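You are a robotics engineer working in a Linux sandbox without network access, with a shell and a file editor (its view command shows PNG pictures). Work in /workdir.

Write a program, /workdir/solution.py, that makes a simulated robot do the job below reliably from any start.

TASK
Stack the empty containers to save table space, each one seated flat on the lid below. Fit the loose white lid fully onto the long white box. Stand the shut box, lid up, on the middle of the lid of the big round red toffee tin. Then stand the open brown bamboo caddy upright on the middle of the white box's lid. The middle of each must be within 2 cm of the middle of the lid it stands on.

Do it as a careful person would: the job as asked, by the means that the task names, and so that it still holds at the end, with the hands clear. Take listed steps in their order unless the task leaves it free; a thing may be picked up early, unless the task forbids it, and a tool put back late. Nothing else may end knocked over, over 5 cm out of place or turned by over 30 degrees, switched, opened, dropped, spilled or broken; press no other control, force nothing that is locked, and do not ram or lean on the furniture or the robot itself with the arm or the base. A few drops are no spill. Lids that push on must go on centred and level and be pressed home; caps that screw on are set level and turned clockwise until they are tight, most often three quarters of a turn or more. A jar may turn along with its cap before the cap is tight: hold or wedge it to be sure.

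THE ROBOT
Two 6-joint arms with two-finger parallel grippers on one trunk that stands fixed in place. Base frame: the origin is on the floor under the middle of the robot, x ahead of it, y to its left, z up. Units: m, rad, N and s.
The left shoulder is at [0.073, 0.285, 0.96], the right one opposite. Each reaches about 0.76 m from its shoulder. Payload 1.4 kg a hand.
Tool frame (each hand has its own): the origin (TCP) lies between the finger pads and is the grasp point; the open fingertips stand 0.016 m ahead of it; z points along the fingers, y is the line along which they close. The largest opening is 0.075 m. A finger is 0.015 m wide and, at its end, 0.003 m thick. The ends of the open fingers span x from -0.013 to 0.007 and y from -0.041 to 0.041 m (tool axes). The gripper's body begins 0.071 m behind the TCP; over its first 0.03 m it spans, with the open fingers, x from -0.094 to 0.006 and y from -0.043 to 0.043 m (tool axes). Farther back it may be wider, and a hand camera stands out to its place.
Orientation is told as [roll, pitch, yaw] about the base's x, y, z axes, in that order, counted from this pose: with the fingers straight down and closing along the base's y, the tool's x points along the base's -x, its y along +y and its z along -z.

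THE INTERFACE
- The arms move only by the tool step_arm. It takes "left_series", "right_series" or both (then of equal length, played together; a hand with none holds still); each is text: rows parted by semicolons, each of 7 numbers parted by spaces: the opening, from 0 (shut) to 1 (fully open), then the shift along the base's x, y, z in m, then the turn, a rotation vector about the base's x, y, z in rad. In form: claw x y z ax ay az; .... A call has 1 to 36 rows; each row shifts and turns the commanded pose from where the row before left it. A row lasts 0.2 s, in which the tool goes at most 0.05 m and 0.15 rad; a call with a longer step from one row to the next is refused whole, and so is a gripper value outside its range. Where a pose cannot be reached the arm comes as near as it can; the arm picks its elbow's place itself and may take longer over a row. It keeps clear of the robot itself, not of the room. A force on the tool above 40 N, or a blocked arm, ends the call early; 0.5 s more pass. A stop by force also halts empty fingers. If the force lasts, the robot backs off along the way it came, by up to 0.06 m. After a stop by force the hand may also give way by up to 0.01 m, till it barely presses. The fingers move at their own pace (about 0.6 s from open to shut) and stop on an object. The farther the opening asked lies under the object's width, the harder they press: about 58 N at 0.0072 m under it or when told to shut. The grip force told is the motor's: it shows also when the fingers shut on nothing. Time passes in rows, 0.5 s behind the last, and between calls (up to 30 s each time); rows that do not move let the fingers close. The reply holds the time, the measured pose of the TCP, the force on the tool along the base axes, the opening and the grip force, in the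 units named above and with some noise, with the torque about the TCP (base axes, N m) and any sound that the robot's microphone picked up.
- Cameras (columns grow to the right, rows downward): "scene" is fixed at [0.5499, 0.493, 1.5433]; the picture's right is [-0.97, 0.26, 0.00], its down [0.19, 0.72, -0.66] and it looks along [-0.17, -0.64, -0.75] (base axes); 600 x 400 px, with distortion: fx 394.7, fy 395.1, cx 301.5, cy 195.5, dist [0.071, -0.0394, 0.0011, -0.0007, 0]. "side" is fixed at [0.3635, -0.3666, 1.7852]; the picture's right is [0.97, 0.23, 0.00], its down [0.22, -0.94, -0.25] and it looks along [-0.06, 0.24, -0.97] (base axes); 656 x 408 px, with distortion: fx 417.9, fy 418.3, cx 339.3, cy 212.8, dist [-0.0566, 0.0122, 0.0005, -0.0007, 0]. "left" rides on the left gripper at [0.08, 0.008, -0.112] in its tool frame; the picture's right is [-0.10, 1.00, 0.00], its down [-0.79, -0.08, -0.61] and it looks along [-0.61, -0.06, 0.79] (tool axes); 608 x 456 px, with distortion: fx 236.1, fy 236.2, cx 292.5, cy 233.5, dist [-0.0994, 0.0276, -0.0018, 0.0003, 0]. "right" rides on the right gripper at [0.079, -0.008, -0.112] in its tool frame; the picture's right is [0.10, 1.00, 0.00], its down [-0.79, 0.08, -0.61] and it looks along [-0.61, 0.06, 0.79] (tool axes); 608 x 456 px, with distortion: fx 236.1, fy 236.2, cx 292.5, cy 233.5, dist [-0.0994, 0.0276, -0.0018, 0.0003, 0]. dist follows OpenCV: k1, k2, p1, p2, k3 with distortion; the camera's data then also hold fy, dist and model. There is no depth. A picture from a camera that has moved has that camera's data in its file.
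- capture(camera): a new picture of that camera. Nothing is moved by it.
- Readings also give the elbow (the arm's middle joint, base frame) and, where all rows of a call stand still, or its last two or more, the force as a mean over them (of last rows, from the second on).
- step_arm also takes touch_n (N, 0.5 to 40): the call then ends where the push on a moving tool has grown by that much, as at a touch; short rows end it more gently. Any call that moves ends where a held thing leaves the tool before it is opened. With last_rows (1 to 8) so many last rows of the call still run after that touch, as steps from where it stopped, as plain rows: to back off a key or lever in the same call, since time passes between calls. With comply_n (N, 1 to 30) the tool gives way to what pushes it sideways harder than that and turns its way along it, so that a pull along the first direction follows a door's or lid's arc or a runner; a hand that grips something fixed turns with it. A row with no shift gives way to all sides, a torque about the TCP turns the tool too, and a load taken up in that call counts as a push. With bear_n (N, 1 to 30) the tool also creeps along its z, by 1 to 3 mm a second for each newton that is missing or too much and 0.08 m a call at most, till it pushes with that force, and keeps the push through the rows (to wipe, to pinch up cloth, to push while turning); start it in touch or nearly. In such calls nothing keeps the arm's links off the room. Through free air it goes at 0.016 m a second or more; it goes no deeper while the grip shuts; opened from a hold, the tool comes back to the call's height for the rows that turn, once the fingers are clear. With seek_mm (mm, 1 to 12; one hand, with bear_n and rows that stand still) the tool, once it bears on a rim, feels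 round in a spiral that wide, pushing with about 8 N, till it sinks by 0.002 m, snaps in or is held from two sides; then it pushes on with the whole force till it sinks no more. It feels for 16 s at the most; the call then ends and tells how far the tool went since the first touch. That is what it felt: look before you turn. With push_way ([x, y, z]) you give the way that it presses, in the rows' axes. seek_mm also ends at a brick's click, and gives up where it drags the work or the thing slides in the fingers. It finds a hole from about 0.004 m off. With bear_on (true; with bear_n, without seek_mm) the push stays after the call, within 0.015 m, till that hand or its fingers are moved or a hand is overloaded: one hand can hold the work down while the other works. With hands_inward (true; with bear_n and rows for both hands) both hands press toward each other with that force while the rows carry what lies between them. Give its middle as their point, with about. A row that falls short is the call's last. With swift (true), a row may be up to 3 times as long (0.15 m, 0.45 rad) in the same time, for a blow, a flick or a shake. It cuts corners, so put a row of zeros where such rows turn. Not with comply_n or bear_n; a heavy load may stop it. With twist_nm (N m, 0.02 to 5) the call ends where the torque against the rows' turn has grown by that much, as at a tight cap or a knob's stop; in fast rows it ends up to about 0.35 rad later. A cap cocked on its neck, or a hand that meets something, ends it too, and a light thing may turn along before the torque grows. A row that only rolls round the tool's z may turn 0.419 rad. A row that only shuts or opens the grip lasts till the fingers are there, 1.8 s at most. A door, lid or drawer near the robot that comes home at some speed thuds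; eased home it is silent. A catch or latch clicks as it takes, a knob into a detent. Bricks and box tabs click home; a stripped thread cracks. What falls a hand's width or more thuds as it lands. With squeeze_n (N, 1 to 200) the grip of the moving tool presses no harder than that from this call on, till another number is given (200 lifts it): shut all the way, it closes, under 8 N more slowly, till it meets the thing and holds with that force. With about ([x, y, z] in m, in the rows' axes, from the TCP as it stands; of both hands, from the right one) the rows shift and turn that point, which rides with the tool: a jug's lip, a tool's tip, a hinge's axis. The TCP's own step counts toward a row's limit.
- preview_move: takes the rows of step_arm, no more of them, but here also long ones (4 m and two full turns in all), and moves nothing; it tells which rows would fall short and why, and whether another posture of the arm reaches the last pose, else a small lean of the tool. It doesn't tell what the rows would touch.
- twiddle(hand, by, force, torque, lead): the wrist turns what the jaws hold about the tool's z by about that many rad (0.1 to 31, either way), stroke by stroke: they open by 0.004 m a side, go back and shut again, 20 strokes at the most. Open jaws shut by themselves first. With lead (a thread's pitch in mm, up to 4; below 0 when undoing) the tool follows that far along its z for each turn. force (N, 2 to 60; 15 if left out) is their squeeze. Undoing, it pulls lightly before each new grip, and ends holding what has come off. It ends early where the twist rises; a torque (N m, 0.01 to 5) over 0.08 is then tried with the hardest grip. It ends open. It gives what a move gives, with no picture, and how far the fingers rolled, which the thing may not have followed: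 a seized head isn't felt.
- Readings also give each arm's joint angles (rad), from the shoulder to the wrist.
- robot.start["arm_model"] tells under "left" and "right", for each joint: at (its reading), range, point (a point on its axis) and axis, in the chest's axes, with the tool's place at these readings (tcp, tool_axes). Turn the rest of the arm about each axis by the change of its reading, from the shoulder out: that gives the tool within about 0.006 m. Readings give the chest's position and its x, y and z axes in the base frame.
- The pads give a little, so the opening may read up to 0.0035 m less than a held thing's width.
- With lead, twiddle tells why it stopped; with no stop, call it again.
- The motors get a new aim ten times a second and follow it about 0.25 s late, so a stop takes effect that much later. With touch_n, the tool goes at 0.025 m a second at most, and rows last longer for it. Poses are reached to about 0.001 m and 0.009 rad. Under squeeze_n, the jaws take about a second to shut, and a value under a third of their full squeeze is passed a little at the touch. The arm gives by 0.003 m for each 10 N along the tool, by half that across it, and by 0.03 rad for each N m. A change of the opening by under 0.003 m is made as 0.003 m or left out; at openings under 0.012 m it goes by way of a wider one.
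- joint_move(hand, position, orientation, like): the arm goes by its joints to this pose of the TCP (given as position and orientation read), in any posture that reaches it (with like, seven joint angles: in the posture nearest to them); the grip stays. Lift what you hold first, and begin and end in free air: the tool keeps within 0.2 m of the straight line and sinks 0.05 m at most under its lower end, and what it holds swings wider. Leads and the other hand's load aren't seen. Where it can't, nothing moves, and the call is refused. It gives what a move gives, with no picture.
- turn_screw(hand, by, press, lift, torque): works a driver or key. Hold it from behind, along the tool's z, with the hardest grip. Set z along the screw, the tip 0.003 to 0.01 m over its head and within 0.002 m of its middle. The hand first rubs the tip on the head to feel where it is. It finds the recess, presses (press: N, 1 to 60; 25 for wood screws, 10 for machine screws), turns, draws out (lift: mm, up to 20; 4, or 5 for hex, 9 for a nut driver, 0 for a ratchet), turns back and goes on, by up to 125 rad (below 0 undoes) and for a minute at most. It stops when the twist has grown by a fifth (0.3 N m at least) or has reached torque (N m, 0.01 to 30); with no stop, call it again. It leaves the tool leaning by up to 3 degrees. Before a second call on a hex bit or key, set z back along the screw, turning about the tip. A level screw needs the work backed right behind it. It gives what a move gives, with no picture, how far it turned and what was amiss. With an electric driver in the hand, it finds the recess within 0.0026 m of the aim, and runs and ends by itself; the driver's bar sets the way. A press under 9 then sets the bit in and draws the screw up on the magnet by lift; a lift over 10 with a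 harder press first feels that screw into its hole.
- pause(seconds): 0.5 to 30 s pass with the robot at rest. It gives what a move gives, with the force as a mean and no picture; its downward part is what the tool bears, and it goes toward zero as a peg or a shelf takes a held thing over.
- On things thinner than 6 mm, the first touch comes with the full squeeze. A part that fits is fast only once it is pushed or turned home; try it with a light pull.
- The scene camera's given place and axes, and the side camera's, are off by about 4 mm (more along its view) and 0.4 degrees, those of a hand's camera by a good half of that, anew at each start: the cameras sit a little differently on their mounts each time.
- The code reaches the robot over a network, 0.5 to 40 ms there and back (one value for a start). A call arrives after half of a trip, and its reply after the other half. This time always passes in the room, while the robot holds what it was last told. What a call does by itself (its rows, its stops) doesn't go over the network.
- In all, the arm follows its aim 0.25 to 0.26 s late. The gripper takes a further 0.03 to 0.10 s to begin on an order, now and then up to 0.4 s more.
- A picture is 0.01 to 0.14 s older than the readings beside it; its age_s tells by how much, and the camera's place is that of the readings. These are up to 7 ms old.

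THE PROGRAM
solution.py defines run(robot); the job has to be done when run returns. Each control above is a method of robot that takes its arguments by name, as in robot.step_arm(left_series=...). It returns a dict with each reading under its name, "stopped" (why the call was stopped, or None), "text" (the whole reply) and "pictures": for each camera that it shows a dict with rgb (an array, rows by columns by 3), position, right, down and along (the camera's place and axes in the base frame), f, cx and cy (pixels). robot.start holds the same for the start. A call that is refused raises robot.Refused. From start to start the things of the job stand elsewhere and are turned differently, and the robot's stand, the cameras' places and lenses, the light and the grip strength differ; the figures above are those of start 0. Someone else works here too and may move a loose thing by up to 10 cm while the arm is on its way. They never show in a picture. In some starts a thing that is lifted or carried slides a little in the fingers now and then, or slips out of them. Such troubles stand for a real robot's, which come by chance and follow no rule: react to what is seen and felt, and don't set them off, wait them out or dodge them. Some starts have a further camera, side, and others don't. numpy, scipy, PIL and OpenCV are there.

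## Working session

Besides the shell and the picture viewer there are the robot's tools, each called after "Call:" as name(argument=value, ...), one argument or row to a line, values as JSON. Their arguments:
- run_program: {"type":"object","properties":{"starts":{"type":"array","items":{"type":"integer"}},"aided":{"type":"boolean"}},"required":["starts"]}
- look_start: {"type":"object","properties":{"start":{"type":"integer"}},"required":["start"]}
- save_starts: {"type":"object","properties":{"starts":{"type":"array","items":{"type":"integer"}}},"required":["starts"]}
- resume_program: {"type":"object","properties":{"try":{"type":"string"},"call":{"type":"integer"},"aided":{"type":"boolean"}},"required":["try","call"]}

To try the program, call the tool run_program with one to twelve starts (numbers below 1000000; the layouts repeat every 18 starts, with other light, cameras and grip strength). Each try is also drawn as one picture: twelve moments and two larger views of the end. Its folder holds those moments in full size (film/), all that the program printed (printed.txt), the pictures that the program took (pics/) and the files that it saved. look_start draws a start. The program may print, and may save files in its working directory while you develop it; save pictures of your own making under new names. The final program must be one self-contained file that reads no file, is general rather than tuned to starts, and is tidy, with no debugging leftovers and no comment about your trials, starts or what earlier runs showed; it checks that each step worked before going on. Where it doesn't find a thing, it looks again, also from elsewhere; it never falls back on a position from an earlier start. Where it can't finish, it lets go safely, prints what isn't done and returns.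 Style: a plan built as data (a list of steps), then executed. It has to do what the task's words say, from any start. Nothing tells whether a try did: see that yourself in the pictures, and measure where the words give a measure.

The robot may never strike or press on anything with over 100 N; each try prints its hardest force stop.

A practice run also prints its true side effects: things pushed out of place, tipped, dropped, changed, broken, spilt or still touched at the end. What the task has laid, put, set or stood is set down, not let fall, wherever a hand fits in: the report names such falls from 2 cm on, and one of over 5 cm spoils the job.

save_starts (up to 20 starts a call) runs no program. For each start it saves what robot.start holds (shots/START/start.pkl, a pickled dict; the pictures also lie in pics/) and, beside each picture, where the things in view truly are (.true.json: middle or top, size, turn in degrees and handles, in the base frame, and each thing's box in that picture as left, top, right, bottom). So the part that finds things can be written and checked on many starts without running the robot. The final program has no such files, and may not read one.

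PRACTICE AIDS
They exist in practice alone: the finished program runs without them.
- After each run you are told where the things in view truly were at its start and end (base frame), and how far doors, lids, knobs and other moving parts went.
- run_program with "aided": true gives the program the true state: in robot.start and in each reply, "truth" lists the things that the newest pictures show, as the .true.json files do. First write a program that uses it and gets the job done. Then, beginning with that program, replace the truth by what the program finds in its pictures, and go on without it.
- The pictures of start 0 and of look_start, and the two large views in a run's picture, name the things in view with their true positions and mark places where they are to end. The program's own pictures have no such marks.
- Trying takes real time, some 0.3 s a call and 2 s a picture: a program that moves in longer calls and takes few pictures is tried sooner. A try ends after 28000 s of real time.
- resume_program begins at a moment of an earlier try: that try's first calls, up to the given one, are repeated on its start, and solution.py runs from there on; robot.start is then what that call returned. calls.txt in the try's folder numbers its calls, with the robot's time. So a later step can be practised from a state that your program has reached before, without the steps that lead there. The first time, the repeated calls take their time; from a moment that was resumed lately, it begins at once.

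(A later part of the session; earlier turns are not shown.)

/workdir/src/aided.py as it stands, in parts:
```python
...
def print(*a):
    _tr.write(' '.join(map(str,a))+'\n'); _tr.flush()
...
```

View /workdir/runs/048_start133/film.png

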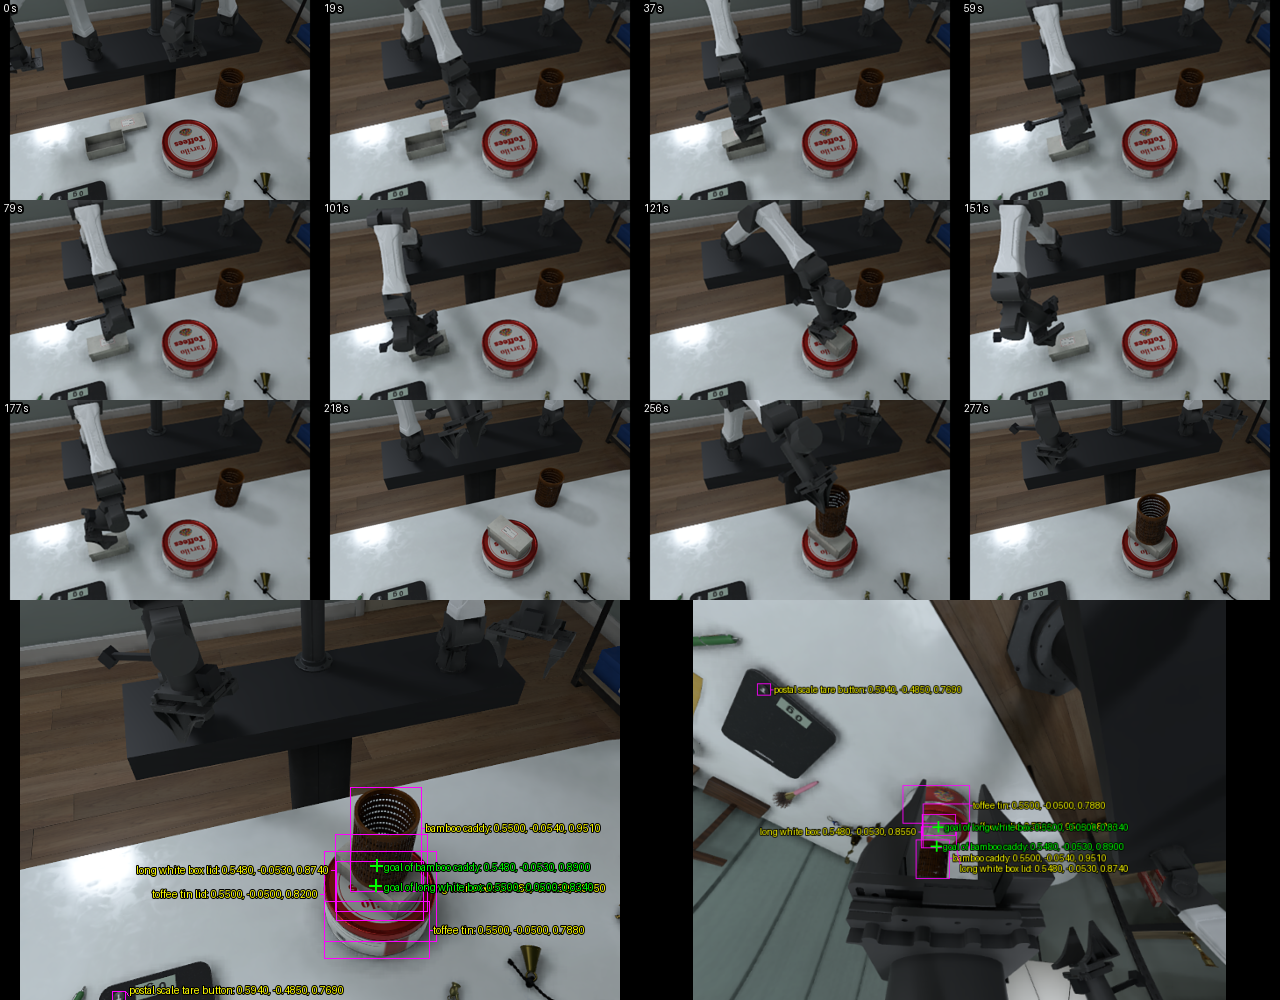

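View /workdir/runs/048_start134/film.png

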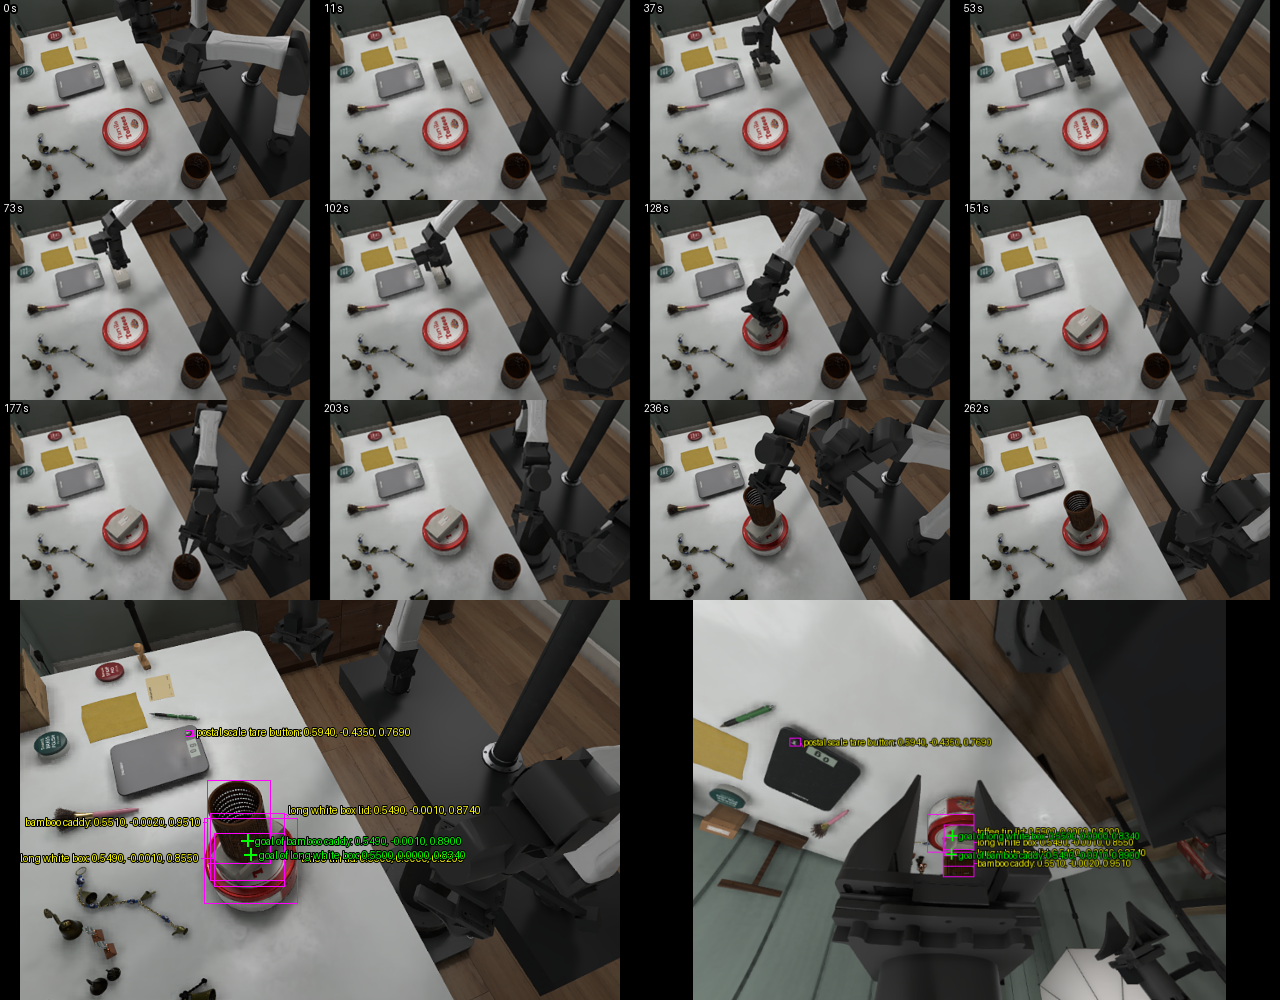

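```bash
cd /workdir && grep -n "held up" -B25 -A8 solution.py | sed -n 1,120p; echo ------; cut -c1-230 runs/048_start133/calls.txt | sed -n 85,175p
```

```text
187-        self.strain = (behind - self.lead) * touching
188-
189-    def timing(self, goal, pace):
190-        d, w = goal[:3, 3] - self.pose[:3, 3], rotvec(goal[:3, :3] @ self.pose[:3, :3].T)
191-        n = int(max(norm(d), 0.2 * norm(w)) / pace) + 1
192-        t = np.arange(1, n + 1) / n
193-        return t - 0.6 * np.sin(2 * np.pi * t) / (2 * np.pi) if pace > 0.006 else t
194-
195-    def glide(self, goal, pace=0.004, touching=False):
196-        self.follow([inverse_kinematics(self.name, T)[0] for T in between(self.pose, goal, self.timing(goal, pace))], touching)
197-
198-    def swing(self, goal, pace=0.025):
199-        a, b = (inverse_kinematics(self.name, T)[0] for T in (self.pose, goal))
200-        self.follow([a + t * (b - a) for t in self.timing(goal, pace)])
201-
202-    def reach(self, goal, pace=0.004, tolerance=0.006):
203-        for _ in range(4):
204-            self.glide(goal, pace)
205-            miss = goal[:3, 3] - self.pose[:3, 3]
206-            pressing = miss[2] < 0 and self.force[2] > 10
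207-            if norm(miss) < tolerance:
208-                return
209-            if pressing:
210-                break
211-        if pressing or norm(miss) > 3 * tolerance:
212:            raise Setback("the %s hand is held up" % self.name)
213-
214-    def withdraw(self, goal):
215-        self.reach(within_reach(self.name, goal), 0.01)
216-
217-    def lower(self, most):
218-        """Goes straight down in short steps, and tells whether something held the hand up. A jerk is no touch."""
219-        goal = self.pose
220-        for _ in range(round(most / 0.003)):
------
85 97.0 s capture
86 99.3 s step_arm
87 101.0 s step_arm
88 101.9 s step_arm
89 103.8 s step_arm
90 105.6 s step_arm
91 107.0 s step_arm
92 107.0 s capture
93 109.6 s step_arm
94 114.9 s step_arm
95 115.6 s step_arm
96 115.6 s capture
97 117.0 s step_arm
98 117.8 s step_arm
99 118.6 s step_arm
100 118.6 s capture
101 120.4 s step_arm
102 121.1 s step_arm
103 122.0 s step_arm
104 124.0 s step_arm
105 125.3 s step_arm
106 126.8 s step_arm
107 127.7 s step_arm
108 128.5 s step_arm
109 134.9 s step_arm
110 138.0 s step_arm
111 138.9 s step_arm
112 139.6 s step_arm
113 140.3 s step_arm
114 141.2 s step_arm
115 142.4 s step_arm
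116 143.2 s step_arm
117 145.3 s step_arm
118 146.4 s step_arm
119 149.7 s step_arm
120 151.2 s step_arm
121 154.6 s step_arm
122 157.1 s step_arm
123 157.1 s capture
124 157.1 s capture
125 157.2 s capture
126 157.2 s capture
127 161.6 s step_arm
128 167.5 s step_arm
129 167.5 s capture
130 168.8 s step_arm
131 168.8 s capture
132 170.9 s step_arm
133 170.9 s capture
134 173.5 s step_arm
135 173.5 s capture
136 174.6 s step_arm
137 174.6 s capture
138 175.8 s step_arm
139 175.8 s capture
140 176.7 s step_arm
141 176.7 s capture
142 179.0 s step_arm
143 180.8 s step_arm
144 181.9 s step_arm
145 182.6 s step_arm
146 184.3 s step_arm
147 186.2 s step_arm
148 186.2 s capture
149 188.8 s step_arm
150 196.6 s step_arm
151 196.6 s capture
152 198.2 s step_arm
153 199.2 s step_arm
154 199.2 s capture
155 201.0 s step_arm
156 201.9 s step_arm
157 202.6 s step_arm
158 203.7 s step_arm
159 204.6 s step_arm
160 206.3 s step_arm
161 207.2 s step_arm
162 209.4 s step_arm
163 210.5 s step_arm
164 213.8 s step_arm
165 215.3 s step_arm
166 217.7 s step_arm
167 217.7 s capture
168 217.7 s capture
169 217.7 s capture
170 219.4 s step_arm
171 223.0 s step_arm
172 225.7 s step_arm
173 225.7 s capture
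174 227.8 s step_arm
175 227.8 s capture
```

```bash
cd /workdir && ls runs/048_start133 runs/048_start133/film runs/048_start133/pics | head -90; cat runs/048_start133/printed.txt; echo ----; cat runs/048_start134/printed.txt; echo; cut -c1-200 runs/048_start134/calls.txt | sed -n 125,160p; echo; grep -n "print(\|open(\|pickle\|truth\|import " solution.py
```

```text
runs/048_start133:
calls.txt
film
film.png
pics
printed.txt
solution.py

runs/048_start133/film:
00_0s.png
01_19s.png
02_37s.png
03_59s.png
04_79s.png
05_101s.png
06_121s.png
07_151s.png
08_177s.png
09_218s.png
10_256s.png
11_277s.png

runs/048_start133/pics:
000_left.json
000_left.png
000_right.json
000_right.png
000_scene.json
000_scene.png
000_side.json
000_side.png
004_scene.json
004_scene.png
005_side.json
005_side.png
006_left.json
006_left.png
007_right.json
007_right.png
011_right.json
011_right.png
013_right.json
013_right.png
016_right.json
016_right.png
018_right.json
018_right.png
024_right.json
024_right.png
028_right.json
028_right.png
030_right.json
030_right.png
032_right.json
032_right.png
052_right.json
052_right.png
060_right.json
060_right.png
065_right.json
065_right.png
067_right.json
067_right.png
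070_right.json
070_right.png
072_right.json
072_right.png
074_right.json
074_right.png
076_right.json
076_right.png
092_right.json
092_right.png
094_right.json
094_right.png
096_right.json
096_right.png
099_right.json
099_right.png
101_right.json
101_right.png
110_right.json
110_right.png
115_right.json
115_right.png
119_right.json
119_right.png
147_scene.json
147_scene.png
148_side.json
stand the box on the tin: the right hand is held up
done
----
stand the caddy on the box: stopped in row 5 (right hand): the held thing left the tool; the commanded pose is now the measured one
done

125 158.3 s capture
126 159.5 s step_arm
127 161.3 s step_arm
128 162.2 s step_arm
129 164.9 s step_arm
130 166.7 s step_arm
131 168.2 s step_arm
132 168.2 s capture
133 170.1 s step_arm
134 171.7 s step_arm
135 173.9 s step_arm
136 174.7 s step_arm
137 176.0 s step_arm
138 177.1 s step_arm
139 179.4 s step_arm
140 182.2 s step_arm
141 183.7 s step_arm
142 188.2 s step_arm
143 190.6 s step_arm
144 190.6 s capture
145 190.6 s capture
146 190.7 s capture
147 190.8 s capture
148 194.6 s step_arm
149 197.8 s step_arm
150 202.6 s step_arm
151 202.6 s capture
152 204.6 s step_arm
153 204.7 s capture
154 207.2 s step_arm
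155 207.2 s capture
156 208.0 s step_arm
157 208.1 s capture
158 209.5 s step_arm
159 211.2 s step_arm
160 212.2 s step_arm

2:from collections import Counter, namedtuple
3:from contextlib import suppress
4:from copy import deepcopy
5:from itertools import islice, product
7:import cv2
8:import numpy as np
9:from numpy.linalg import inv, norm
10:from scipy.ndimage import correlate1d, map_coordinates
11:from scipy.spatial.transform import Rotation
1030:            print("%s: %s" % (step.name, trouble))
1034:    print("not done: " + "; ".join(step.name for step in undone) if undone else "done")
```

```bash
cd /workdir && python3 - <<'E'
import math
rows={131:((.549,0),(.55,0),(.549,0),(.551,-.001)),
132:((.497,.047),(.5,.05),(.498,.047),(.496,.041)),
133:((.548,-.053),(.55,-.05),(.548,-.053),(.55,-.054)),
134:((.549,-.001),(.55,0),(.549,-.001),(.551,-.002)),
135:((.546,.049),(.55,.05),(.546,.049),(.544,.049)),
136:((.555,.004),(.55,0),(.555,.004),(.557,.003)),
137:((.552,.048),(.55,.05),(.552,.048),(.553,.046)),
138:((.5,-.002),(.5,0),(.499,-.002),(.498,-.001)),
139:((.55,-.05),(.55,-.05),(.55,-.05),(.55,-.053))}
for s,(b,t,l,c) in rows.items():
    print(s,"box off tin %.1f mm, caddy off lid %.1f mm"%(1e3*math.dist(b,t),1e3*math.dist(c,l)))
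E
cmp solution.py solution_v3.py && echo unchanged
```

```text
131 box off tin 1.0 mm, caddy off lid 2.2 mm
132 box off tin 4.2 mm, caddy off lid 6.3 mm
133 box off tin 3.6 mm, caddy off lid 2.2 mm
134 box off tin 1.4 mm, caddy off lid 2.2 mm
135 box off tin 4.1 mm, caddy off lid 2.0 mm
136 box off tin 6.4 mm, caddy off lid 2.2 mm
137 box off tin 2.8 mm, caddy off lid 2.2 mm
138 box off tin 2.0 mm, caddy off lid 1.4 mm
139 box off tin 0.0 mm, caddy off lid 3.0 mm
unchanged
```

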